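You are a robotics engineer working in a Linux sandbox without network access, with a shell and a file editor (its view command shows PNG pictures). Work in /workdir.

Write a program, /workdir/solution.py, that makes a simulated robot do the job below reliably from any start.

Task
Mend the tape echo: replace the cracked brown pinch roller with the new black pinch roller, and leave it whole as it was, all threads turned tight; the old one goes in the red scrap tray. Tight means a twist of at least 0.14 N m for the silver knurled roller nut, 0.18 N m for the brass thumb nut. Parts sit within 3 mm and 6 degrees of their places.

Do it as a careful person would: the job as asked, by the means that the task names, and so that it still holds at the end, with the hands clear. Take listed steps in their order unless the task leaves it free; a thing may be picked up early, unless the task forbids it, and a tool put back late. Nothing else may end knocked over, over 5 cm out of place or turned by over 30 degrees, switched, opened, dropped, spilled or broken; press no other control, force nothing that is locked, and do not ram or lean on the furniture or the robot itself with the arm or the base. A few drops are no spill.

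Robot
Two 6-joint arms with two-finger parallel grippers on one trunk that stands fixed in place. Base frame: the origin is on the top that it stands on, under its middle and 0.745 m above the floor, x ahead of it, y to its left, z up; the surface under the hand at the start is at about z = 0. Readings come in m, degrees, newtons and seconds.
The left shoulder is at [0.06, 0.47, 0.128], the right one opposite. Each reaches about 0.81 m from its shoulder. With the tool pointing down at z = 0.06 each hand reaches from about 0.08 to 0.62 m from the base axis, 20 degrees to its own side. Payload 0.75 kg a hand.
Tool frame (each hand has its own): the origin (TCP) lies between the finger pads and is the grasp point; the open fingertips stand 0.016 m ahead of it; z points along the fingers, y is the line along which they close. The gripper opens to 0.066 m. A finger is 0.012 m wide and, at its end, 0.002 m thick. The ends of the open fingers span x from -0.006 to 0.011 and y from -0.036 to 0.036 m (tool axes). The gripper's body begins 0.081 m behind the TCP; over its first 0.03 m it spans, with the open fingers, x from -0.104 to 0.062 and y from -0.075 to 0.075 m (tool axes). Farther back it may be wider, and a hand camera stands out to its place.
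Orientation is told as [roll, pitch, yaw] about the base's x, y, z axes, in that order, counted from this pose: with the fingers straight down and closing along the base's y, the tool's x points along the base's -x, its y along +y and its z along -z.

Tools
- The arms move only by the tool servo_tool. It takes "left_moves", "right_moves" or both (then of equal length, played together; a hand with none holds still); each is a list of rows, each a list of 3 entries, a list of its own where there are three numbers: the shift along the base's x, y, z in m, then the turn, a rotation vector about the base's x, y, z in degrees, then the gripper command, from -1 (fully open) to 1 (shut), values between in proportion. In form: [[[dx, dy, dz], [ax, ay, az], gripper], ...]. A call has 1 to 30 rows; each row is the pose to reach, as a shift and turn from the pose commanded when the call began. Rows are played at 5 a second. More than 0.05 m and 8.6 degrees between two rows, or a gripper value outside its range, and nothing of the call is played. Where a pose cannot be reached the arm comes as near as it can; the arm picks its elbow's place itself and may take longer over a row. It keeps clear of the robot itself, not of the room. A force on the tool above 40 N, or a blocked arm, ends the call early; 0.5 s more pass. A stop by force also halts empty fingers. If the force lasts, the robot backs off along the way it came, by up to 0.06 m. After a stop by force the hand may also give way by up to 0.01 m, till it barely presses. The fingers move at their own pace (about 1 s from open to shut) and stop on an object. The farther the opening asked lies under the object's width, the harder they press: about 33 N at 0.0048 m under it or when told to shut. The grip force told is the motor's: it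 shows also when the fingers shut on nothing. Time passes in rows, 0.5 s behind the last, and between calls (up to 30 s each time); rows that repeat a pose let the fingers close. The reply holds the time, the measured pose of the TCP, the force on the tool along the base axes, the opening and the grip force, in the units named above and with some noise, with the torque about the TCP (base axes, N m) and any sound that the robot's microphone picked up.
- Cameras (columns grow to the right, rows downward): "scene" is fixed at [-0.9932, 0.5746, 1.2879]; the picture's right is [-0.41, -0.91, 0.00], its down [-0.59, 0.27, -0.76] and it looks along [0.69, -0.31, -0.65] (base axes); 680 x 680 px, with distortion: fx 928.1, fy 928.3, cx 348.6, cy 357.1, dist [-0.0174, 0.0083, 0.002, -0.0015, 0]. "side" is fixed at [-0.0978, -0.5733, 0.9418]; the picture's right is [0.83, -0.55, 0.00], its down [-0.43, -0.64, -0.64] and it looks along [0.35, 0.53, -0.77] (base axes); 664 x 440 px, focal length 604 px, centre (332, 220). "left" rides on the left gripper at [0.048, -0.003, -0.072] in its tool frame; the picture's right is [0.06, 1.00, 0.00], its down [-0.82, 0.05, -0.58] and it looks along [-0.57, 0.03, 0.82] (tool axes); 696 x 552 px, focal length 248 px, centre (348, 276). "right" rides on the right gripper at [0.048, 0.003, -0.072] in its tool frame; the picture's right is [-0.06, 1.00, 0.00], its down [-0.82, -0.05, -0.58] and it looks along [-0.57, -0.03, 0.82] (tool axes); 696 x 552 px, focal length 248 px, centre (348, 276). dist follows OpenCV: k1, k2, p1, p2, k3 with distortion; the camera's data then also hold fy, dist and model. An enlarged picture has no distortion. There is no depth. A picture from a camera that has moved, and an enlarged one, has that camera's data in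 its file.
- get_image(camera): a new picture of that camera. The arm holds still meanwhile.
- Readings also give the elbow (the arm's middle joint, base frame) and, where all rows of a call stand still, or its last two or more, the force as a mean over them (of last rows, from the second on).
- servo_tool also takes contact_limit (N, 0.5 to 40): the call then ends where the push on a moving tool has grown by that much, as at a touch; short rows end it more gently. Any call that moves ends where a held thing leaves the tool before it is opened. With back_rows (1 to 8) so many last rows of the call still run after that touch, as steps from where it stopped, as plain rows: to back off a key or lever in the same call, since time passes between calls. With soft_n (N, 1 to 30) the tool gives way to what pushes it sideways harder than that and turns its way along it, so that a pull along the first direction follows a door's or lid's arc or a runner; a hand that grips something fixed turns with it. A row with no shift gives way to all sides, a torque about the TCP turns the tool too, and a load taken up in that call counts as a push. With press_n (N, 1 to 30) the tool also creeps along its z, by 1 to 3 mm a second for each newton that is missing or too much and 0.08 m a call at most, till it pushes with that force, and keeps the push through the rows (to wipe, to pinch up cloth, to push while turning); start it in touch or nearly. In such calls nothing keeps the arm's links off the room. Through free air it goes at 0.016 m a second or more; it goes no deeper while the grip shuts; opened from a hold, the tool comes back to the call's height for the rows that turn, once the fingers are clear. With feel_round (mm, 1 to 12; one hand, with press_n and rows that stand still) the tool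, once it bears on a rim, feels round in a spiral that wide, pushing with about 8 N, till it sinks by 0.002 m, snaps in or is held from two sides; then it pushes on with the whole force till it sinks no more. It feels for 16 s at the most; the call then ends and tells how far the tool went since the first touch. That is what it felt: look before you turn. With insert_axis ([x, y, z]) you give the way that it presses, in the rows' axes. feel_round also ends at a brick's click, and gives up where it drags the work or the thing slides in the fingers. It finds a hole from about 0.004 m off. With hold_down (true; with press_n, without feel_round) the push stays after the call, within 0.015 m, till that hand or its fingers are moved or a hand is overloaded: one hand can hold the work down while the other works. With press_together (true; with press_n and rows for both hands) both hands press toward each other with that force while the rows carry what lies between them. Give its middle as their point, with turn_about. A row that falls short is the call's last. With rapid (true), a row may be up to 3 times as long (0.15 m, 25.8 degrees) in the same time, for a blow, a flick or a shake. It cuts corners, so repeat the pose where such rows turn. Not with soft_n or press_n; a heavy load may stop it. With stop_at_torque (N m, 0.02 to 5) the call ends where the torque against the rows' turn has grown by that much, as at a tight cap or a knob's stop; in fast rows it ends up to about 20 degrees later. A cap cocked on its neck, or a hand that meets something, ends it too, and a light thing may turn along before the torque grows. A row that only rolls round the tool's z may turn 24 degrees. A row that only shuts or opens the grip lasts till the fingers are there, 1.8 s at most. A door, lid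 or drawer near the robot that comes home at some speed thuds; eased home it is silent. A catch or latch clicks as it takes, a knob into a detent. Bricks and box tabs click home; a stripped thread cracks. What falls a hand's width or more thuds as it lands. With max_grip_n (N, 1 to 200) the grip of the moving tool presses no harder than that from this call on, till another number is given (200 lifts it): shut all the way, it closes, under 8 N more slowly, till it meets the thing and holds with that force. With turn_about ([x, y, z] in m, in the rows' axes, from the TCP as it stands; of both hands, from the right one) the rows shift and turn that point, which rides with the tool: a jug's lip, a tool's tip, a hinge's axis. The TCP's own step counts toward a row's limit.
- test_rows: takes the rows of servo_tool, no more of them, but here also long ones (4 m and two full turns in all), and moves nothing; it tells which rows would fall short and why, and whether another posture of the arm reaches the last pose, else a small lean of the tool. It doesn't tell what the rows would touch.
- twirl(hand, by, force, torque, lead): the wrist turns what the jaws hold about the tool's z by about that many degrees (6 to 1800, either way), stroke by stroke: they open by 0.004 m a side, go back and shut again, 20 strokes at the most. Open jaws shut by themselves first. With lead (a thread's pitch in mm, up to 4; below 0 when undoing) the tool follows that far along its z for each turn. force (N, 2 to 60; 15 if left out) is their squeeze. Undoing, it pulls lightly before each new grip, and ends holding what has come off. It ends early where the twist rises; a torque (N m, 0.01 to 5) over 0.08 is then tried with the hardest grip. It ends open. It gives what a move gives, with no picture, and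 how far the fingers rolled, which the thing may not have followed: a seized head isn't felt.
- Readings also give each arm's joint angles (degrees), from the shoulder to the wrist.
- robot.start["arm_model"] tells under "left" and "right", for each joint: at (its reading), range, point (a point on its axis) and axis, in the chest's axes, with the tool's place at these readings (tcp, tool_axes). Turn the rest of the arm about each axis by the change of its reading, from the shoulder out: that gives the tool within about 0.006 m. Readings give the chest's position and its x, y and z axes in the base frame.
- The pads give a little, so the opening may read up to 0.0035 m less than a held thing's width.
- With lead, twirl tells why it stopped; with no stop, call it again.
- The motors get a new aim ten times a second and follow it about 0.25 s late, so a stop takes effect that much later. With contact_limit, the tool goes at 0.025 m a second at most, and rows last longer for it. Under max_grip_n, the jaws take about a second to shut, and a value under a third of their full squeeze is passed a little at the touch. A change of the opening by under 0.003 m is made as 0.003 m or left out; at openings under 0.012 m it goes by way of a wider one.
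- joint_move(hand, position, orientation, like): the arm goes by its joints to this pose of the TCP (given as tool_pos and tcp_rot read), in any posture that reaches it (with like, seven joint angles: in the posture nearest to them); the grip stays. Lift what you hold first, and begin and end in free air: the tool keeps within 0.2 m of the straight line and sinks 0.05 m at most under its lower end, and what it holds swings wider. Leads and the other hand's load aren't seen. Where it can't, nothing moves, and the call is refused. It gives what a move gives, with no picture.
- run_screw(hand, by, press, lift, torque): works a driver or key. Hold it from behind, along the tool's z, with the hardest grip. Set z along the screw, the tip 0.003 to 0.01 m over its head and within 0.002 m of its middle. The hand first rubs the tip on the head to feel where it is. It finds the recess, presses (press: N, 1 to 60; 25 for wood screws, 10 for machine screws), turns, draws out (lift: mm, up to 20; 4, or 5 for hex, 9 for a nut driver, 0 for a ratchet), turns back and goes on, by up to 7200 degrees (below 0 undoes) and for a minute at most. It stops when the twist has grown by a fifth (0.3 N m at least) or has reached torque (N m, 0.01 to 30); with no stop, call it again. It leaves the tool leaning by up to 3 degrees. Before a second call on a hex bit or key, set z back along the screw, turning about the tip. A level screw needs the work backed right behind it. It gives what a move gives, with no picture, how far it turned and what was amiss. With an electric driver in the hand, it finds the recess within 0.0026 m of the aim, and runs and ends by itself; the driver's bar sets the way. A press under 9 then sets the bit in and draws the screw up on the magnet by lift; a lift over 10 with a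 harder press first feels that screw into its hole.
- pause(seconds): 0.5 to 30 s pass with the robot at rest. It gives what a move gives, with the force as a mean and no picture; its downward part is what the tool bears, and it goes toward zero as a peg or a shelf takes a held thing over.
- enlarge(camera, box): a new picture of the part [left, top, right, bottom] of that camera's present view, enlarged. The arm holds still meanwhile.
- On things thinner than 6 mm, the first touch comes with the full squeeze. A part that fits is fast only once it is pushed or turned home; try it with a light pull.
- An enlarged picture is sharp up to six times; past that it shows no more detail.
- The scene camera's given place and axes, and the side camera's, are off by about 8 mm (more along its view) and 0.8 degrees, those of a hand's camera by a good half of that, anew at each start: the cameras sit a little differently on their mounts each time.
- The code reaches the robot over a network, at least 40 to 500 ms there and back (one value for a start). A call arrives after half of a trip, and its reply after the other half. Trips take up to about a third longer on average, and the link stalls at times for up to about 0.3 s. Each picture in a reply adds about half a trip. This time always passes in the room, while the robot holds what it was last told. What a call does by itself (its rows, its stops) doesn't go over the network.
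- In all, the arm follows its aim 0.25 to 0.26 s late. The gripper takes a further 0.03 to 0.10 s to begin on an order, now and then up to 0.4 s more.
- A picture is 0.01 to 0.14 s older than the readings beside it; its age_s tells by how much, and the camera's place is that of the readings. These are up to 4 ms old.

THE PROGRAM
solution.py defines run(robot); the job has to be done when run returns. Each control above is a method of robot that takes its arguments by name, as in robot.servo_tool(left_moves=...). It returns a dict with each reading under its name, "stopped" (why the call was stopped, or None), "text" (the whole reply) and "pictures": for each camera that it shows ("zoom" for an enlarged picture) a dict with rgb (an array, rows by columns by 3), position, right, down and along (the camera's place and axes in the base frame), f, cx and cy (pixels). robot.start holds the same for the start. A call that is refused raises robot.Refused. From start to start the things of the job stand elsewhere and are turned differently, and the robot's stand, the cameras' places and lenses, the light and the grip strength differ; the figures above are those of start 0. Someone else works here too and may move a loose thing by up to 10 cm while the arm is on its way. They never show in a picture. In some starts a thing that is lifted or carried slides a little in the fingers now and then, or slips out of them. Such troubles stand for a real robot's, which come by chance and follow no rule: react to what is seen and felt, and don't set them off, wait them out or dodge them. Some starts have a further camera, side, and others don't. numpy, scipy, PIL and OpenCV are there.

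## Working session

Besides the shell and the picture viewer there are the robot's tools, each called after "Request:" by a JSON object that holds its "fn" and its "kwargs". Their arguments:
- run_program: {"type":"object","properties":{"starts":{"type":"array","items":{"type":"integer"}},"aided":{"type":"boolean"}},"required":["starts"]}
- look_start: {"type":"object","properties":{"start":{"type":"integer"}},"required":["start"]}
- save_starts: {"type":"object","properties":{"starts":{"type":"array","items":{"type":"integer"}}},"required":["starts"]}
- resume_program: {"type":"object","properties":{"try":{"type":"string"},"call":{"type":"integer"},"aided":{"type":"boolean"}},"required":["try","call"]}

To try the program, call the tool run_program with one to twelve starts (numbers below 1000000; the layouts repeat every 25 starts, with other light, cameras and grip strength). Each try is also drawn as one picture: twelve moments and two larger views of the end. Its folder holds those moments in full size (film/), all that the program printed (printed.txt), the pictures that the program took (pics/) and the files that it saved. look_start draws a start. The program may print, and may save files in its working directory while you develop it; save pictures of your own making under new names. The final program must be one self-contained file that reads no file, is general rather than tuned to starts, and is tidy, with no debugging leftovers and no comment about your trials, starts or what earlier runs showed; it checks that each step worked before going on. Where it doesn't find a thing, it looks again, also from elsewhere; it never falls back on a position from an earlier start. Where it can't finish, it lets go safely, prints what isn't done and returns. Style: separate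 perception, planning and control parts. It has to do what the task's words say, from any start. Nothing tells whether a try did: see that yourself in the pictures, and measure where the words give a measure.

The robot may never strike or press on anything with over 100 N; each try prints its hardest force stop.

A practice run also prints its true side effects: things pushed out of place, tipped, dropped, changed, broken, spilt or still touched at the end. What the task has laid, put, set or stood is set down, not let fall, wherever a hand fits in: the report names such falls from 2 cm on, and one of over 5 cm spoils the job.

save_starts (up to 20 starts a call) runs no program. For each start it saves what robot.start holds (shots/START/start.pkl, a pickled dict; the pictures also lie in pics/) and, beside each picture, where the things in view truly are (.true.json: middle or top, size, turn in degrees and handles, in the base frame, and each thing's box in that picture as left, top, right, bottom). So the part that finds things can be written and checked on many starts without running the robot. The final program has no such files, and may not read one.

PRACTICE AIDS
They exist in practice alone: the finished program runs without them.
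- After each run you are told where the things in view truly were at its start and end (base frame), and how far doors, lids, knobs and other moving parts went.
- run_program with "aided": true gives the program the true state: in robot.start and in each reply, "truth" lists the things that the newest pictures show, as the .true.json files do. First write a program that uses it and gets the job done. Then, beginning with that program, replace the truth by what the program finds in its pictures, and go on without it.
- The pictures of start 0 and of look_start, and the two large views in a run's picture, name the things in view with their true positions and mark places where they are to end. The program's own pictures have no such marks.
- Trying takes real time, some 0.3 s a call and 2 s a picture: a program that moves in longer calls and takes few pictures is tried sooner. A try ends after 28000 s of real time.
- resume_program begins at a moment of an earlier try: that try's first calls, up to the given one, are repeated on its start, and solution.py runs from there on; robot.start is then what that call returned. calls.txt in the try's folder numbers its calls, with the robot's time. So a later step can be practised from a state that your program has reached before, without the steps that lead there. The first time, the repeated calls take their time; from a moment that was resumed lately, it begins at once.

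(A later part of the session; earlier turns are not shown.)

```bash
cd /workdir && cat src/b_edges.py src/d_find.py; cat src/dev.py src/res.py rep.py ed.py tr.sh
```

```text
# ======================================================================
# Perception: fitting edge models to pictures
# ======================================================================

def line(start, end, step=0.004, trim=0.003):
    """Samples along a straight edge, as rows of point and tangent."""
    start, end = np.array(start, float), np.array(end, float)
    length = norm(end - start)
    tangent = (end - start) / length
    along = np.linspace(trim, length - trim, max(2, int(length / step)))
    return np.hstack([start + along[:, None] * tangent, np.tile(tangent, (len(along), 1))])


def outline(x0, x1, y0, y1, z, step=0.004, trim=0.003):
    corners = [(x0, y0, z), (x1, y0, z), (x1, y1, z), (x0, y1, z)]
    return np.vstack([line(corners[i - 1], corners[i], step, trim) for i in range(4)])


def ring(centre, radius, count=32):
    angle = np.arange(count) * 2 * np.pi / count
    radial = np.stack([np.cos(angle), np.sin(angle), 0 * angle], 1)
    return np.hstack([centre + radius * radial, np.cross([0, 0, 1.0], radial)])


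class Picture:
    """A picture, its camera, and a mask of the pixels that show the room."""

    def __init__(self, data):
        self.rgb = np.asarray(data["rgb"])
        self.image = cv2.GaussianBlur(self.rgb.astype(np.float32), (0, 0), 0.7)
        self.f = float(data["f"])
        self.centre = np.array([data["cx"], data["cy"]]) - 0.5
        u, _, v = np.linalg.svd(np.array([data["right"], data["down"], data["along"]]).T)
        self.told = pose(data["position"], u @ v)
        self.camera = self.told
        self.clear = np.zeros(self.rgb.shape[:2], np.uint8)
        self.clear[4:-4, 4:-4] = 1

    def pixels(self, seen):
        """Pixels of points given in the camera's frame."""
        return seen[..., :2] / np.maximum(seen[..., 2:], 1e-3) * self.f + self.centre

    def project(self, points):
        return self.pixels(carry(inv(self.camera), points))

    def shows(self, pixels, mask=None):
        mask = self.clear if mask is None else mask
        index = np.round(pixels).astype(int)
        return mask[index[..., 1].clip(0, mask.shape[0] - 1), index[..., 0].clip(0, mask.shape[1] - 1)] > 0

    def colour_at(self, points):
        pixels = self.project(points)
        colours = self.sample(self.image, pixels[None])[0]
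        return np.median(colours[self.shows(pixels)] if self.shows(pixels).any() else colours, 0)

    def cover(self, points, margin=4):
        """Masks the convex hull of some points."""
        hull = cv2.convexHull(self.project(points).clip(-20000, 20000).astype(np.int32))
        cv2.fillConvexPoly(self.clear, hull, 0)
        cv2.polylines(self.clear, [hull], True, 0, 2 * margin)

    def sample(self, image, pixels):
        pixels = pixels.astype(np.float32)
        return cv2.remap(image, pixels[..., 0], pixels[..., 1], cv2.INTER_LINEAR)

    def edge_field(self, blur):
        """Edge strength by direction (doubled angle), evened out between strong and faint edges."""
        image = cv2.GaussianBlur(self.image, (0, 0), 0.7)
        gx, gy = cv2.Sobel(image, -1, 1, 0) / 8, cv2.Sobel(image, -1, 0, 1) / 8
        xx, xy, yy = (gx * gx).sum(2), (gx * gy).sum(2), (gy * gy).sum(2)
        weight = self.clear / (xx + yy + 9)
        return cv2.GaussianBlur(np.dstack([(xx - yy) * weight, 2 * xy * weight]), (0, 0), blur) * blur

    def edges_near(self, pixels, normals, reach):
        """The offset along each normal to the best edge within reach, and that edge's contrast."""
        steps = np.arange(-reach - 1, reach + 1.01, 0.5)
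        sideways = normals[:, ::-1] * [-1, 1]
        profile = sum(self.sample(self.image, (pixels + k * sideways)[:, None] + steps[:, None] * normals[:, None])
                      for k in (-1.2, 0, 1.2)) / 3
        slope = np.linalg.norm(profile[:, 2:] - profile[:, :-2], axis=2)
        before, here, after, steps = slope[:, :-2], slope[:, 1:-1], slope[:, 2:], steps[2:-2]
        merit = ((here > before) & (here >= after)) * np.sqrt(here) * np.exp(-0.5 * (steps / reach) ** 2)
        best = (np.arange(len(pixels)), merit.argmax(1))
        bend = np.minimum(before[best] - 2 * here[best] + after[best], -1e-6)
        fraction = np.clip(0.5 * (before[best] - after[best]) / bend, -1, 1)
        return steps[best[1]] + 0.5 * fraction, np.where(merit[best] > 0, here[best], 0)


class Fit:
    """Fits a model's pose in the camera's frame to the edges of a picture.

    model(eye) gives the edge samples that can be seen from a point of the model's frame.
    spread is the uncertainty of the guess: shifts along and turns about the model's axes,
    the turns taken about the pivot.
    """

    def __init__(self, picture, model, guess, spread, pivot=(0, 0, 0)):
        self.picture, self.model, self.guess = picture, model, guess
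        self.spread, self.pivot = np.array(spread, float), np.array(pivot, float)
        self.state = np.zeros(6)
        self.matched, self.share, self.covariance = 0, 0.0, np.diag(self.spread ** 2)

    @property
    def pose(self):
        rotation = turn(self.state[3:])
        return self.guess @ pose(self.pivot + self.state[:3] - rotation @ self.pivot, rotation)

    @property
    def place(self):
        """The model's pose in the frame in which the camera is given."""
        return self.picture.camera @ self.pose

    def _pixels(self, points, states):
        rotations = Rotation.from_rotvec(states[:, 3:]).as_matrix()
        moved = (points - self.pivot) @ rotations.transpose(0, 2, 1) + self.pivot + states[:, None, :3]
        return self.picture.pixels(carry(self.guess, moved))

    def _samples(self):
        placed = self.pose
        edges = self.model(inv(placed)[:3, 3])
        seen = carry(placed, edges[:, :3])
        pixels = self.picture.pixels(seen)
        tangents = self.picture.pixels(carry(placed, edges[:, :3] + 1e-4 * edges[:, 3:])) - pixels
        tangents /= np.linalg.norm(tangents, axis=1)[:, None] + 1e-12
        keep = (seen[:, 2] > 0.02) & self.picture.shows(pixels)
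        return edges[keep, :3], pixels[keep], tangents[keep, ::-1] * [1, -1]

    def search(self, blurs=(4, 4, 3, 3, 2, 2, 1.4, 1.4, 1, 1), crowd=600):
        """Looks for the best pose all over the spread, by evolving a crowd of poses."""
        points, _, normals = self._samples()
        if len(points) < 8:
            return self
        facing = np.stack([normals[:, 0] ** 2 - normals[:, 1] ** 2, 2 * normals[:, 0] * normals[:, 1]], 1)
        random = np.random.default_rng(0)
        states = random.normal(size=(4 * crowd, 6)) * self.spread
        fields = {blur: self.picture.edge_field(blur) for blur in set(blurs)}
        for blur in blurs:
            merit = (self.picture.sample(fields[blur], self._pixels(points, states)) * facing).sum(2)
            merit = merit.clip(0).mean(1) - 0.003 * ((states / self.spread) ** 2).sum(1)
            best = states[np.argsort(-merit)[:crowd // 8]]
            a, b, c = best[random.integers(len(best), size=(3, crowd))]
            states = np.vstack([best, a + 0.5 * (b - c) + 0.02 * self.spread * random.normal(size=(crowd, 6))])
        self.state = best[0]
        return self

    def refine(self, reaches=(4, 3, 2)):
        """Snaps the model onto the nearest edges and counts the samples that found one."""
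        prior = np.diag(self.spread ** -2.0)
        for reach in reaches:
            points, pixels, normals = self._samples()
            expected = len(points)
            if expected < 8:
                self.matched, self.share = 0, 0.0
                return self
            offsets, contrast = self.picture.edges_near(pixels, normals, reach)
            keep = contrast > 2.5
            points, normals, found = points[keep], normals[keep], (pixels + offsets[:, None] * normals)[keep]
            for step in range(6):
                probes = self.state + np.vstack([np.zeros(6), 1e-6 * np.eye(6)])
                misses = ((self._pixels(points, probes) - found) * normals).sum(2)
                miss, slope = misses[0], (misses[1:] - misses[0]).T / 1e-6
                weight = (1 + (miss / max(0.7, 0.6 * reach * 0.7 ** step)) ** 2) ** -2 * 2
                information = slope.T @ (slope * weight[:, None]) + prior
                self.state = self.state - np.linalg.solve(information, slope.T @ (weight * miss) + prior @ self.state)
        self.matched = int((abs(miss) < 1.0).sum())
        self.share = self.matched / expected
        self.covariance = inv(information)
        return self

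    @property
    def doubt(self):
        """How uncertain the pivot's place is after the fit."""
        return float(np.sqrt(np.trace(self.covariance[:3, :3])))


# ======================================================================
# Perception: finding things
# ======================================================================

COARSE = (10, 8, 8, 6, 6, 4, 4, 3, 3, 2, 2, 1.4, 1)
FINE = (3, 3, 2, 2, 1.4, 1)


def sweep(picture, model, rests, places, blur, count, is_round=False):
    """Tries a model in every way of lying at every place, and gives the likeliest poses.

    A round thing has edges in all directions, so edges that all run one way count against it.
    """
    eye = picture.camera[:3, 3]
    steep = np.linalg.norm((eye - places)[:, :2], axis=1) < 1.1 * (eye - places)[:, 2]
    places = places[steep & (abs(picture.project(places) - picture.centre) < picture.centre).all(1)]
    field = picture.edge_field(blur)
    merits = np.zeros((len(rests), len(places)))
    tiles = np.floor(places[:, :2] / 0.08) @ [1, 100]
    for tile in np.unique(tiles):
        some = places[tiles == tile]
        for k, rest in enumerate(rests):
            edges = model(carry(inv(rest), eye - some.mean(0)))[::3]
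            pixels = picture.project(some[:, None] + carry(rest, edges[:, :3]))
            along = picture.project(some[:, None] + carry(rest, edges[:, :3] + 0.001 * edges[:, 3:])) - pixels
            along = along @ [1, 1j]
            across = -(along / (abs(along) + 1e-9)) ** 2
            agreement = (picture.sample(field, pixels) @ [1, -1j] * across).real.clip(0)
            merits[k, tiles == tile] = agreement.mean(1) - is_round * abs((agreement * across).mean(1))
    merit, found = merits.max(0), []
    while len(found) < count and (merit > 0).any():
        k = merit.argmax()
        found.append(pose(places[k]) @ rests[merits[:, k].argmax()])
        merit[np.linalg.norm(places - places[k], axis=1) < 0.022] = 0
    return found


def fit_in(picture, model, guess, spread, pivot, blurs):
    """Fits a model near a guessed pose."""
    return Fit(picture, model, inv(picture.camera) @ guess, spread, pivot).search(blurs).refine()


def find_fingers(picture, mount):
    """Fits the open fingers in a picture of their own camera, which sits about at a pose on the hand."""
    spread = [0.005, 0.004, 0.006, 0.006, 0.006, 0.006]
    return Fit(picture, finger_edges, inv(mount), spread, mount[:3, 3]).search(COARSE[1:]).refine()


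def find_deck(picture, bench, places):
    """Searches a whole picture for the deck."""
    rests = [flat_pose((0, 0, -DECK_TOP), yaw) for yaw in np.radians(np.arange(-180, 180, 10))]
    fits = [fit_in(picture, bench.deck_model, guess, [0.01, 0.01, 0.008, 0.05, 0.05, 0.08], (0, 0, 0.1), COARSE)
            for guess in sweep(picture, bench.deck_model, rests, places + [0, 0, DECK_TOP], 5, 6)]
    fits = [fit for fit in fits if fit.share > 0.82 and fit.matched > 170]
    return max(fits, key=lambda fit: fit.matched * fit.share ** 2, default=None)


def fit_part(picture, part, guess, shift, height, lean, blurs=FINE, share=0.6):
    """Fits a part near a guessed pose, and gives None unless most of its edges are there."""
    spin = 1e-4 if isinstance(part, Disc) else max(lean, 10 * shift)
    lean = 0.02 if isinstance(part, Tray) else lean
    fit = fit_in(picture, part.model, guess, [shift, shift, height, lean, lean, spin], (0, 0, part.height), blurs)
    if lean_of(fit.place) > np.radians(60):
        share = 0.85
    found = fit.share > share and fit.matched > 30 and abs(fit.state[2]) < 0.003 + 4 * height
    return fit if found and part.has_colour(picture.colour_at(carry(fit.place, part.face[:, :3] * 0.7))) else None


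def find_pin(picture, part):
    """Where the tip of a part's pin is seen, or None."""
    guess = at_height(part.home, part.pin_top)
    fit = fit_in(picture, pin_edges, guess, [0.0012, 0.0012] + [1e-4] * 4, (0, 0, 0), (1.4, 1.4, 1, 1, 0.7, 0.7))
    return fit.place[:3, 3] if fit.matched >= 17 and norm(fit.state[:2]) < 0.004 else None


def likely_poses(picture, part, bench, around, reach):
    """Where in a picture a part might lie, within reach of a point."""
    step = 0.004 if isinstance(part, Disc) else 0.008
    places = around * [1, 1, 0] + grid((-reach, reach), (-reach, reach), step)
    places[:, 2] = np.maximum(bench.support(places, part), 0.004)
    for other in bench.solids(part):
        if other.radius > 0.01:
            places = places[(other.gaps(places)[0] > 0.008) | (places[:, 2] > other.top)]
    blur = np.clip(0.4 * step * picture.f / (picture.camera[2, 3] - 0.03), 1.2, 5)
    return sweep(picture, part.model, part.rests(), places, blur, 4, isinstance(part, Disc))


class TableMap:
    """How far each place on the table lies from anything that is not bare table."""

    CELL, REACH = 0.004, 0.8

    def __init__(self):
        side = round(2 * self.REACH / self.CELL) + 1
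        self.pose, self.room = np.eye(4), np.zeros((side, side))

    def add(self, picture):
        span = (-self.REACH, self.REACH)
        bare = self._bare(picture, carry(self.pose, grid(span, span, self.CELL))).reshape(self.room.shape)
        self.room = cv2.distanceTransform((bare | (self.room > 0)).astype(np.uint8), cv2.DIST_L2, 5) * self.CELL

    @staticmethod
    def _bare(picture, places):
        """Bare table is the widest warm and bright patch that has no edges but those of its grain."""
        shade = cv2.GaussianBlur(np.log(picture.image + 20), (0, 0), 1.0)
        slope = np.sqrt((cv2.Sobel(shade, -1, 1, 0) ** 2 + cv2.Sobel(shade, -1, 0, 1) ** 2).mean(2)) / 8
        red, green, blue = picture.image.transpose(2, 0, 1)
        warm = (red > 0.35 * np.percentile(red[picture.clear > 0], 85)) & (red > 0.9 * green) & (red > 1.1 * blue)
        smooth = cv2.erode(((slope < 0.016) & warm) * picture.clear, np.ones((3, 3)))
        labels, stats = cv2.connectedComponentsWithStats(smooth, connectivity=4)[1:3]
        areas = np.r_[0, stats[1:, cv2.CC_STAT_AREA]]
        patch = (areas[labels] > max(0.4 * areas.max(), 1)).astype(np.uint8)
        patch = cv2.morphologyEx(patch, cv2.MORPH_CLOSE, np.ones((13, 13))) * (slope < 0.04) * picture.clear
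        sight = places - picture.camera[:3, 3]
        steep = np.linalg.norm(sight[:, :2], axis=1) < -1.5 * sight[:, 2]
        return steep & picture.shows(picture.project(places), patch)

    def room_at(self, points):
        cells = (carry(inv(self.pose), points)[..., :2] + self.REACH) / self.CELL
        index = np.round(cells).astype(int).clip(0, len(self.room) - 1)
        return self.room[index[..., 0], index[..., 1]]


def find_leaflet(bench, frame):
    """The pose at which the leaflet, facing the robot, best fills a gap in the bare table; or None."""
    x, y = bench.leaflet.half
    inside = np.vstack([rectangle(x - 0.003, y - 0.003, 0, 0.02)[:, :3], grid((-x / 2, x / 2), (0.03 - y, y), 0.05)])
    around = outline(-x - 0.014, x, -y - 0.014, y + 0.014, 0, 0.02)[:, :3]
    around = around[around[:, 0] < x / 2]
    places, best, found = carry(frame, grid((0.35, 0.7), (-0.6, 0.6), 0.006)) * [1, 1, 0], 0.25, None
    for yaw in yaw_of(frame) + np.radians(np.arange(-36, 37, 1.5)):
        under, beside = [places[:, None] + points @ turn([0, 0, yaw]).T for points in (inside, around)]
        taken = (bench.table.room_at(under) > 0) | (DECK_BODY.gaps(under)[0] <= 0)
        merit = (bench.table.room_at(beside) > 0).mean(1) - 4 * taken.mean(1)
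        if merit.max() > best:
            best, found = merit.max(), flat_pose(places[merit.argmax()], yaw)
    return found

import pickle as _pickle, functools as _ft, traceback as _tb
class Logged:
    def __init__(self, robot, n=0):
        self._r = robot; self.start = robot.start; self.Refused = robot.Refused
        self._f = open('log.pkl','wb'); self.n = n; self.truth = {}; self.depth=0
        self._t = open('trace.txt','w'); self.clock = 0; self.npic=0
        self._dump('start', {}, robot.start)
        globals()['DEV'] = self
    def _dump(self, name, kw, r):
        rr = {k:v for k,v in r.items() if k!='pictures'}
        rr['pictures'] = {c:{a:b for a,b in p.items() if a!='rgb'} for c,p in r.get('pictures',{}).items()}
        _pickle.dump((self.n,name,kw,rr), self._f); self._f.flush()
        self.clock = r.get('clock', self.clock)
        self.truth = r.get('truth') or self.truth
    def note(self, *a):
        a=['['+' '.join('%.1f'%v for v in np.ravel(x))+']' if isinstance(x,(np.ndarray,list)) else ('%.3g'%x if isinstance(x,float) else x) for x in a]
        print(self.n,'%.0fs'%self.clock,' '*self.depth,*a,file=self._t,flush=True)
    def __getattr__(self, name):
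        def call(**kw):
            self.n += 1
            r = getattr(self._r,name)(**kw)
            self._dump(name,kw,r)
            extra=[l for l in r['text'].split('\n') if l and not l.startswith(('left_','right_','clock','chest','left joints','right joints','taken')) and 'of its own' not in l and 'stops so far' not in l and not r.get('pictures')]
            if r['stopped'] or extra: self.note('<'+name+'>', 'STOP '+str(r['stopped']) if r['stopped'] else '', ' | '.join(x for x in extra if x!=r['stopped'] and str(r['stopped']) not in x)[:300])
            return r
        return call
def mm(tw): return np.r_[tw[:3]*1000,np.degrees(tw[3:])]
def _pp(T): return 'None' if T is None else '(%.1f %.1f %.1f y%.0f l%.1f)'%(*(T[:3,3]*1000),np.degrees(yaw_of(T)),np.degrees(lean_of(T)))
def _hs(h): r=h.reply; d=h.side; return '%s %s F%s Mz%.2f w%.1f g%.0f'%(d[0],_pp(h.pose),np.round(r[d+'_ft_force']).astype(int).tolist(),r[d+'_moment'][2],1000*r[d+'_gripper_width'],r[d+'_grasp_force'])
def _wrap(owner,name,after=None,before=None):
    f=getattr(owner,name) if owner else globals()[name]
    @_ft.wraps(f)
    def g(*a,**k):
        if before: DEV.note('>'+name,before(*a,**k)); DEV.depth+=1
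        n0=DEV.n
        try: r=f(*a,**k)
        finally:
            if before: DEV.depth-=1
        if after:
            t=after(r,DEV.n-n0,*a,**k)
            if t: DEV.note(name,*t)
        return r
    if owner: setattr(owner,name,g)
    else: globals()[name]=g
_wrap(None,'fit_in',lambda f,n,p,model,*a:(getattr(getattr(model,'__self__',0),'name','deck'),mm(f.state),'m%d s%.2f d%.1f'%(f.matched,f.share,f.doubt*1000)))
_wrap(Hand,'nudge',lambda r,n,h,g,*a,**k: VERBOSE and (mm(h.error(g)),_hs(h)))
_wrap(Hand,'settle',lambda r,n,h,g,*a,**k: n and (n,mm(h.error(g))))
_wrap(Hand,'advance',lambda r,n,h,s,*a,**k:(n,'of %.1f left %.1f'%(norm(s)*1e3,r*1e3),_hs(h)))
_wrap(Hand,'roll',lambda r,n,h,*a,**k:('q6 %.1f lead %.1f'%(np.degrees(h.joints[5]),np.degrees(h.lead[5])),_hs(h)))
_wrap(Hand,'grip',lambda r,n,h,*a,**k:(_hs(h),))
_wrap(Worker,'travel',lambda r,n,w,g:(n,_pp(g),'miss %.1f'%(1e3*w.hand.miss(g))))
_wrap(Worker,'see_load',lambda r,n,w,p:('held',_pp(w.hand.held)))
_wrap(Worker,'_note',lambda r,n,w,p,T:(p.name,_pp(p.pose)))
_wrap(Worker,'calibrate',lambda r,n,w,v:(np.degrees(w.hand.offsets),mm(twist(w.hand.mount,w.hand.told_mount)),_pp(inv(w.hand.frame))))
_wrap(None,'find_fingers',lambda f,n,*a:('s%.2f'%f.share,))
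_wrap(None,'find_leaflet',lambda T,n,*a:(_pp(T),))
_wrap(Worker,'find_mount',lambda r,n,w:(mm(twist(w.hand.mount,w.hand.told_mount)),))
_wrap(Worker,'comes_away',lambda r,n,w,*a:(r,_hs(w.hand)))
_wrap(Worker,'sight_pin',lambda r,n,w,p,*a:(_pp(p.home),))
_wrap(Hand,'press_till',lambda r,n,h,*a,**k:(r,n,_hs(h)))
_wrap(Worker,'stroke',lambda r,n,w,*a,**k:(r[0],r[1]))
_wrap(Worker,'line_up',lambda r,n,w,*a,**k:(n,'load',_pp(w.hand.pose@w.hand.held)))
_wrap(Worker,'lower_to',lambda r,n,w,h,*a,**k:('%.1f: load'%(h*1e3),_pp(w.hand.pose@w.hand.held)))
for _n in ('reach_for','search','unscrew','screw_down','tighten','start_thread'): _wrap(Worker,_n,None,lambda w,p,*a:p.name)
_wrap(Worker,'slip_on',None,lambda w,h:'')
_wrap(Hand,'bear_down',lambda r,n,h,*a,**k:(_hs(h),))
for _n in ('put',): _wrap(Worker,_n,None,lambda w,p,*a:_pp(p))
class _P(_pickle.Pickler):
    def persistent_id(s,o):
        if isinstance(o,Logged): return 'robot'
        if o is DEV.Refused: return 'Setback'
        if isinstance(o,type) and globals().get(o.__name__) is o and o.__module__==__name__: return o.__name__
class _U(_pickle.Unpickler):
    def persistent_load(s,i): return DEV if i=='robot' else globals()[i]
def checkpoint(job,k):
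    job.right.hand.grip((1-job.right.hand.command)/2*FULL_OPENING)
    _P(open('ck%d.pkl'%k,'wb')).dump((DEV.n,job)); DEV.note('CHECKPOINT',k)
def restore(robot,path):
    Logged(robot); n,job=_U(open(path,'rb')).load(); DEV.n=n
    for w in (job.right,job.left):
        h=w.hand
        if not hasattr(h.arm,'senses'):
            a=h.arm; s=a.senses=np.array([-1,1,1,-1,1,-1]) if h.side=='left' else np.ones(6)
            a.axes=a.axes*s[:,None]; a.rest=a.rest*s; a.limits=np.sort(a.limits*s[:,None],1); h.offsets=h.offsets*s; h.friction.state[:,0]*=s
        h.sounds=getattr(h,'sounds',set()); w.fixed_at=getattr(w,'fixed_at',np.inf); h._take(robot.start)
    for a,b in zip(job.bench.parts,Bench().parts): a.__class__=b.__class__; a.__dict__.update({k:v for k,v in b.__dict__.items() if k not in ('pose','last_pose','home')})
    if not hasattr(job.bench,'leaflet'): job.bench.leaflet=Bench().leaflet; job.bench.parts.append(job.bench.leaflet); job.bench.leaflet.pose=find_leaflet(job.bench,job.right.hand.frame)
    job.setbacks=(Setback,robot.Refused); job.busy=getattr(job,'busy',job.right)
    return job
RESUME=None
VERBOSE=True
LAST=None
ATTEMPTS=5
"""offline replay: current sources + a run's checkpoints and pictures"""
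from ana import *
import sys, time
__name__='rep'
exec(''.join(open('src/'+f).read() for f in ['a_head.py','b_edges.py','c_models.py','d_find.py','e_plan.py','f_hand.py','g_work.py','h_job.py']))
class U(pickle.Unpickler):
    def persistent_load(s,i): return None if i=='robot' else globals()[i]
def ck(run,k,leaflet=False):
    n,job=U(open(f"{run}/ck{k}.pkl","rb")).load()
    for w in (job.left,job.right):
        w.hand.sounds=set(); w.fixed_at=getattr(w,"fixed_at",np.inf)
        if not hasattr(w.hand.arm,"senses") and w is job.right: w.hand.arm.senses=np.ones(6)
    if leaflet and not hasattr(job.bench,"leaflet"):
        b=job.bench; b.leaflet=Bench().leaflet; b.parts.append(b.leaflet); b.leaflet.pose=find_leaflet(b,job.right.hand.frame)
    return n,job
_logs={}
def log_of(run):
    if run not in _logs: _logs[run]={n:(name,kw,r) for n,name,kw,r in load_log(run)}
    return _logs[run]
def picture_at(run,n,hand,masked=True):
    L=log_of(run); k=n
    while k in L and hand.side+'_tool_pos' not in L[k][2]: k-=1
    if k not in L: k=0
    hand._take(L[k][2])
    c,p=list(L[n][2]['pictures'].items())[0]
    pic=Picture(dict(p,rgb=rgb(p)))
    if c!='zoom': pic.camera=hand.pose@hand.mount
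    else:
        k=n
        while 'zoom' in L[k][2]['pictures']: k-=1
        main=list(L[k][2]['pictures'].values())[0]
        pic.camera=hand.pose@hand.mount@inv(Picture(dict(main,rgb=np.zeros((9,9,3),np.uint8))).told)@pic.told
    return hand._masked(pic) if masked else pic
def mm(tw): return np.round(np.r_[tw[:3]*1000,np.degrees(tw[3:])],1)
def crop(pic,point,half,scale,pts=None):
    c=np.round(pic.project(point)).astype(int)
    M=np.array([[scale,0,-(c[0]-half-.5)*scale-.5],[0,scale,-(c[1]-half-.5)*scale-.5]],float)
    im=cv2.warpAffine(pic.rgb[:,:,::-1].copy(),M,(2*half*scale,2*half*scale),flags=cv2.INTER_CUBIC)
    if pts is not None:
        for q in pic.project(pts)@M[:,:2].T+M[:,2]: cv2.circle(im,tuple(np.round(q).astype(int)),1,(0,255,0),-1)
    return im
def sub(f,a,b,cnt=1):
    s=open('/workdir/src/'+f).read(); assert s.count(a)>=1,(f,a)
    assert cnt==0 or s.count(a)==1,(f,a,'many')
    open('/workdir/src/'+f,'w').write(s.replace(a,b))
#!/bin/bash
# tr.sh run from to [exclude regex]
awk -v a=$2 -v b=$3 '$1+0>=a && $1+0<=b' runs/$1/trace.txt | grep -Ev "${4:-^$}" | cut -c1-175
```

```bash
cd /workdir && cat t69.py; echo ------; cat t70.py; echo -----; cat src/x1.py; echo ----; ls runs | tail -15
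```

```text
from rep import *
import re,glob,os
from multiprocessing import Pool
runs=[r for r in sorted(glob.glob('runs/027_*')+glob.glob('runs/030_*')) if os.path.exists(r+'/ck16.pkl')]
def events(run):
    T=open(run+'/trace.txt').read()
    M={int(m[2]):int(m[1]) for m in re.finditer(r'^(\d+) \S+ +===== (\d+)',T,re.M)}
    g=lambda w:[int(m[1]) for m in re.finditer(r'^(\d+) \S+ +'+w,T,re.M)]
    return M,g('sight_pin'),g('line_up'),g('>screw_down')
def model(self,eye):
    V=VAR
    lid=self.lid; at=lid.pose if 'm' in V else lid.home
    put=lambda e:np.hstack([carry(at,e[:,:3]),e[:,3:]])
    parts=[DECK_RIM]
    if 'p' in V: parts.append(DECK_PLATE)
    if 'f' in V: parts.append(put(rectangle(*lid.half,0)))
    if 't' in V: parts.append(put(rectangle(*lid.half,lid.height)))
    if 'n' in V: parts=parts[1:]
    edges=np.vstack(parts)
    for part in self.parts:
        if part.pose is not None:
            for solid in part.solids(): edges=edges[~solid.hides(edges[:,:3],eye)]
    return edges
Bench.deck_model=model
def see(w,p,far,near,shift,level):
    h=w.hand; close=abs(h.joints-w.fixed_at).max()<0.15
    if level and (level>=2 or not close):
        m=h.modelled[:3,3]; F=flat_pose((0,0,0),yaw_of(h.frame))
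        if level==3: F=twisted(F,twist(h.frame,F)*[0,0,0,.5,.5,.5])
        pass; F[:3,3]=carry(h.frame,m)-F[:3,:3]@m
        h.frame=F; p.camera=h.pose@h.mount
    lean=near if close else far
    fit=fit_in(p,w.bench.deck_model,np.eye(4),[shift if close else 0.002]*3+[lean,lean,0.005 if close else 0.012],h.position,FINE)
    if fit.share>0.55: w._adopt(fit)
    return fit
def work(a):
    global VAR
    run,(VAR,far,near,shift,level)=a
    M,S,LU,SD=events(run); L=log_of(run); out=[]
    for k in (15,16):
        job=ck(run,k)[1]; b=job.bench; nut=b.thumb_nuts[16-k]; nut.pose=None; w=job.fitter(nut); h=w.hand
        nominal=nut.home=pose((*STUDS[16-k],0.125)); end=M.get(k+1,max(L))
        sd=[n for n in SD if M[k]<n<=end]; ss=[n for n in S if M[k]<n<=end]
        if not ss or not sd: continue
        if 'm' in VAR:
            j=ck(run,15)[1]; n=max(n for n in range(M[15]-5,M[15]+1) if L[n][0]=='get_image'); p=picture_at(run,n,j.right.hand)
            V=VAR; VAR='p'; f=see(j.right,p,0.012,0.012,0.002,0); VAR=V
            f=fit_in(p,b.lid.model,b.lid.home,[0.002,0.002,1e-4,1e-4,1e-4,0.02],(0,0,0),FINE); b.lid.pose=f.place
        est=[]; pin=None
        for n in range(M[k]+1,sd[0]+8):
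            name,kw,r=L[n]
            if name!='get_image' or kw['camera']!=h.side: continue
            if n>ss[0]+75 and n<sd[0]: continue
            p=picture_at(run,n,h,True)
            if n>sd[0]:
                f=fit_part(p,nut,nut.undone_by(5.6),0.003,0.0005,0.01)
                if not f: break
                true=carry(inv(h.frame),carry(f.place,(0,0,nut.pin_top-f.place[2,3])))
                R=h.frame[:3,:3]
                out+=[(run[5:],k,n2,kind,*(1e3*R@(e-true))[:2],s,tl) for n2,kind,e,s,tl in est]; break
            if DECK_BODY.gaps(h.position)[0]>0.06: continue
            if abs(h.opening-nut.width)<0.003: p.cover(carry(h.pose@pose((0,0,0.018),FINGERS_DOWN),nut.hull()))
            fit=see(w,p,far,near,shift,level)
            tip=lambda:carry(inv(h.frame),at_height(nut.home,nut.pin_top)[:3,3])
            if n in ss:
                est.append((n,'nominal',carry(inv(h.frame),at_height(nominal,nut.pin_top)[:3,3]),fit.share,0))
                t=find_pin(p,nut)
                if t is not None: nut.home=at_height(pose(t),0.125); est.append((n,'pin',tip(),fit.share,0))
            elif n>ss[0]: est.append((n,'last' if n in LU else 'mid',tip(),fit.share,np.degrees(lean_of(h.frame))))
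    return out
if __name__=='rep' or 1:
  for v in sys.argv[1:]:
    var=eval(v); t=time.time(); res=[x for r in runs for x in work((r,var))]
    s=v
    for kind in ('nominal','pin','last'):
        by={}
        for x in res:
            if x[3]==kind: by.setdefault(x[:2],[]).append(x[4:])
        d=np.array([np.sqrt((np.array(e)[:3,:2]**2).sum(1).mean()) for e in by.values()])
        s+=' | %s n%d rms %.2f med %.2f max %.2f'%(kind,len(d),np.sqrt((d**2).mean()),np.median(d),d.max())
    print(s,'share %.2f'%np.mean([x[6] for x in res]),'%.0fs'%(time.time()-t),flush=True)
------
from rep import *
run='runs/030_start43'; L=log_of(run); job=ck(run,10)[1]; h=job.right.hand; b=job.bench
aim=h.aim
for n in range(354,436):
    name,kw,r=L[n]
    if 'right_moves' not in kw: continue
    rows=[twisted(aim,np.r_[a,np.radians(t)]) for a,t,g in kw['right_moves']]; aim=rows[-1]
    h._take(r)
    c=[clearance(carry(T,gripper_points(0.0443)),ROBOT_BODY)*1e3 for T in rows]
    bad=[l for l in r['text'].split('\n') if 'out of reach' in l]
    if bad or min(c)<6: print(n,np.round(c[-6:],1),'read c %.1f'%(1e3*clearance(carry(h.read,gripper_points(0.0443)),ROBOT_BODY)),np.round(h.read[:3,3],3),np.round(aim[:3,3],3),bad[0][55:200] if bad else '')
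-----

import builtins as _b
def print(*a,**k):
    if k.get('file'): return _b.print(*a,**k)
    DEV.note('PRINT',*a)
    if DEV.nprint<14: _b.print(DEV.n,*[str(x)[:110] for x in a])
    DEV.nprint+=1
def run(robot):
    first=0; last=LAST
    if RESUME and robot.start['clock']>0: 
        at=RESUME[min(RESUME,key=lambda c:abs(c-robot.start['clock']))]
        job=restore(robot,'/workdir/runs/%s/ck%d.pkl'%at[:2]); first=at[1]; last=at[2]
    else: job=Repair(Logged(robot))
    DEV.nprint=0
    for k,(name,step) in list(enumerate(job.steps()))[first:last]:
        DEV.note('=====',k,name)
        try: ok=job.attempt(job.regain_deck,step)
        except Exception as e:
            DEV.note(_tb.format_exc()); print('crashed',name,repr(e)[:200]); return
        if not ok:
            print('NOT DONE',name); job.give_up(); return
        checkpoint(job,k+1)
    print('done')
----
027_start8
028_start10
029_start10
030_start26
030_start27
030_start28
030_start29
030_start30
030_start31
030_start34
030_start35
030_start37
030_start39
030_start41
030_start43
```

```bash
cd /workdir && ./tr.sh 030_start30 800 860 'nudge|fit_in' | head -90
```

```text
803 1346s   settle 3 [0.9 1.0 -1.6 0.1 -0.5 -0.1]
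804 1347s   grip r (-1.7 75.0 149.0 y-132 l0.5) F[0, 2, 4] Mz-0.03 w26.2 g18
805 1348s   bear_down r (-1.5 75.0 149.0 y-132 l0.5) F[-2, -3, 8] Mz-0.01 w26.2 g18
806 1352s   roll q6 164.1 lead 0.8 r (-1.2 75.2 147.1 y-101 l0.7) F[-3, -5, 6] Mz0.03 w26.2 g17
806 1352s   stroke 0.912 False
807 1356s   roll q6 -164.4 lead -0.6 r (0.4 75.1 142.6 y-132 l0.7) F[-1, -3, 0] Mz-0.02 w35.0 g0
810 1359s   settle 2 [0.4 0.2 -0.8 0.0 0.7 -0.1]
811 1361s   grip r (-2.0 75.9 147.6 y-132 l0.6) F[-1, -3, 0] Mz0.00 w26.2 g18
812 1364s   roll q6 164.2 lead 0.8 r (-2.5 76.2 147.1 y-101 l0.4) F[-2, 1, 0] Mz0.03 w25.9 g18
812 1364s   stroke 0.913 False
813 1368s   roll q6 -164.3 lead -0.7 r (-0.1 75.1 147.2 y-132 l0.6) F[1, 2, 1] Mz-0.03 w35.0 g0
815 1370s   settle 1 [-0.2 0.0 -0.3 0.0 0.0 -0.0]
816 1372s   grip r (-2.2 76.4 146.2 y-132 l0.2) F[-1, -2, 0] Mz-0.04 w26.2 g19
817 1376s   roll q6 164.5 lead 0.4 r (-2.9 76.1 145.1 y-101 l0.3) F[-1, 2, 7] Mz0.07 w26.2 g19
817 1376s   stroke 0.915 False
818 1381s   roll q6 -164.2 lead -0.8 r (0.1 75.9 146.9 y-133 l0.2) F[-2, -4, -2] Mz-0.05 w35.0 g0
821 1384s   settle 2 [0.1 0.3 0.3 0.1 -0.2 -0.1]
822 1386s   grip r (-1.9 75.8 144.7 y-133 l0.2) F[0, 1, -1] Mz-0.03 w26.2 g18
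823 1388s   <servo_tool> STOP stopped in row 7 (right hand): the torque grew by the amount asked; the commanded pose is now the measured one 
823 1388s   roll q6 -95.3 lead 0.0 r (-1.4 74.4 144.7 y159 l0.5) F[-1, -2, 0] Mz-0.05 w25.9 g18
823 1388s   stroke 0.191 True
823 1388s   >tighten left brass thumb nut
824 1389s    grip r (-1.4 74.5 144.7 y159 l0.5) F[-1, -3, 0] Mz-0.06 w25.9 g32
825 1390s    roll q6 -95.3 lead 1.2 r (-1.4 74.5 144.7 y159 l0.5) F[-1, -3, 0] Mz0.05 w25.9 g32
826 1391s    roll q6 -93.9 lead 1.0 r (-1.4 74.4 144.6 y157 l0.5) F[1, 1, 5] Mz0.09 w25.9 g32
827 1392s    roll q6 -92.6 lead 0.9 r (-1.4 74.4 144.6 y156 l0.5) F[2, 2, 5] Mz0.06 w25.9 g32
828 1392s    roll q6 -91.4 lead 0.9 r (-1.4 74.4 144.6 y155 l0.5) F[-1, -3, 1] Mz0.02 w25.9 g32
829 1393s    roll q6 -90.6 lead 1.3 r (-1.4 74.4 144.6 y154 l0.5) F[-2, -3, 2] Mz0.08 w25.9 g33
830 1394s    roll q6 -89.1 lead 1.0 r (-1.5 74.4 144.6 y152 l0.5) F[-1, -3, 3] Mz0.07 w25.9 g32
831 1395s    roll q6 -87.9 lead 1.0 r (-1.5 74.3 144.6 y151 l0.5) F[-2, -2, 1] Mz0.05 w25.9 g33
832 1396s    roll q6 -87.0 lead 1.2 r (-1.5 74.3 144.6 y150 l0.4) F[-1, -1, 2] Mz0.04 w25.9 g32
833 1396s    roll q6 -85.6 lead 1.0 r (-1.5 74.2 144.6 y149 l0.5) F[0, 1, 4] Mz0.05 w25.9 g32
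834 1397s    roll q6 -84.3 lead 0.9 r (-1.5 74.2 144.6 y147 l0.4) F[2, 1, 4] Mz0.04 w25.9 g32
835 1398s    roll q6 -83.2 lead 1.1 r (-1.6 74.2 144.6 y146 l0.4) F[1, 1, 4] Mz0.05 w25.9 g32
836 1399s    roll q6 -81.8 lead 0.9 r (-1.6 74.2 144.6 y145 l0.5) F[-2, -3, 0] Mz0.06 w25.9 g32
837 1400s    roll q6 -80.9 lead 1.2 r (-1.6 74.2 144.6 y144 l0.5) F[-1, -1, 3] Mz0.06 w25.9 g32
838 1400s    roll q6 -79.5 lead 0.9 r (-1.6 74.1 144.6 y143 l0.5) F[1, 0, 5] Mz0.10 w25.9 g32
839 1401s    roll q6 -78.7 lead 1.3 r (-1.7 74.1 144.6 y142 l0.4) F[-2, -5, 0] Mz0.06 w25.9 g32
840 1402s    roll q6 -77.1 lead 1.0 r (-1.7 74.1 144.6 y140 l0.5) F[0, -2, 0] Mz0.09 w25.9 g32
841 1403s    roll q6 -75.9 lead 1.0 r (-1.7 74.1 144.6 y139 l0.5) F[3, 3, 6] Mz0.06 w25.9 g32
842 1404s    roll q6 -74.7 lead 1.0 r (-1.7 74.0 144.6 y138 l0.5) F[-2, -4, 0] Mz0.03 w25.9 g32
843 1405s    roll q6 -73.4 lead 0.9 r (-1.7 74.0 144.6 y137 l0.5) F[0, 2, 4] Mz0.03 w25.9 g33
844 1405s    roll q6 -72.5 lead 1.1 r (-1.8 74.0 144.6 y136 l0.5) F[-1, -4, 1] Mz0.04 w25.9 g32
845 1406s    roll q6 -71.0 lead 0.8 r (-1.8 74.0 144.6 y134 l0.6) F[-2, -3, 0] Mz0.03 w25.9 g32
846 1407s    roll q6 -69.7 lead 0.7 r (-1.8 74.0 144.6 y133 l0.6) F[-3, -3, 0] Mz0.01 w25.9 g32
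847 1408s    roll q6 -68.5 lead 0.7 r (-1.9 73.9 144.6 y132 l0.6) F[-2, -4, 0] Mz0.01 w25.9 g32
848 1409s    roll q6 -67.5 lead 0.9 r (-1.9 73.9 144.6 y131 l0.6) F[-2, -4, 0] Mz0.04 w25.9 g32
849 1409s    roll q6 -66.2 lead 0.8 r (-1.9 73.9 144.6 y130 l0.6) F[-1, -4, 0] Mz0.06 w25.9 g32
850 1410s    roll q6 -65.2 lead 1.0 r (-1.9 73.9 144.6 y129 l0.6) F[1, 2, 4] Mz0.07 w25.9 g32
851 1411s    roll q6 -63.8 lead 0.9 r (-1.9 74.0 144.5 y127 l0.7) F[-3, -6, -1] Mz0.04 w25.9 g33
852 1414s   roll q6 -166.1 lead 1.1 r (-2.2 73.1 145.7 y-131 l1.7) F[-3, -5, -2] Mz-0.03 w34.8 g0
856 1418s   settle 3 [1.8 -2.4 -8.9 -0.9 -0.9 -0.9]
857 1420s   grip r (-2.1 77.2 153.7 y-130 l1.5) F[-4, -3, -2] Mz-0.03 w25.9 g18
858 1428s   roll q6 163.2 lead 1.8 r (-3.3 78.4 153.4 y-101 l1.6) F[0, 3, 1] Mz0.05 w25.9 g19
858 1428s   stroke 0.917 False
859 1432s   roll q6 -165.6 lead 0.6 r (-1.2 76.3 147.5 y-132 l1.2) F[-1, -2, -2] Mz-0.02 w35.0 g0
```

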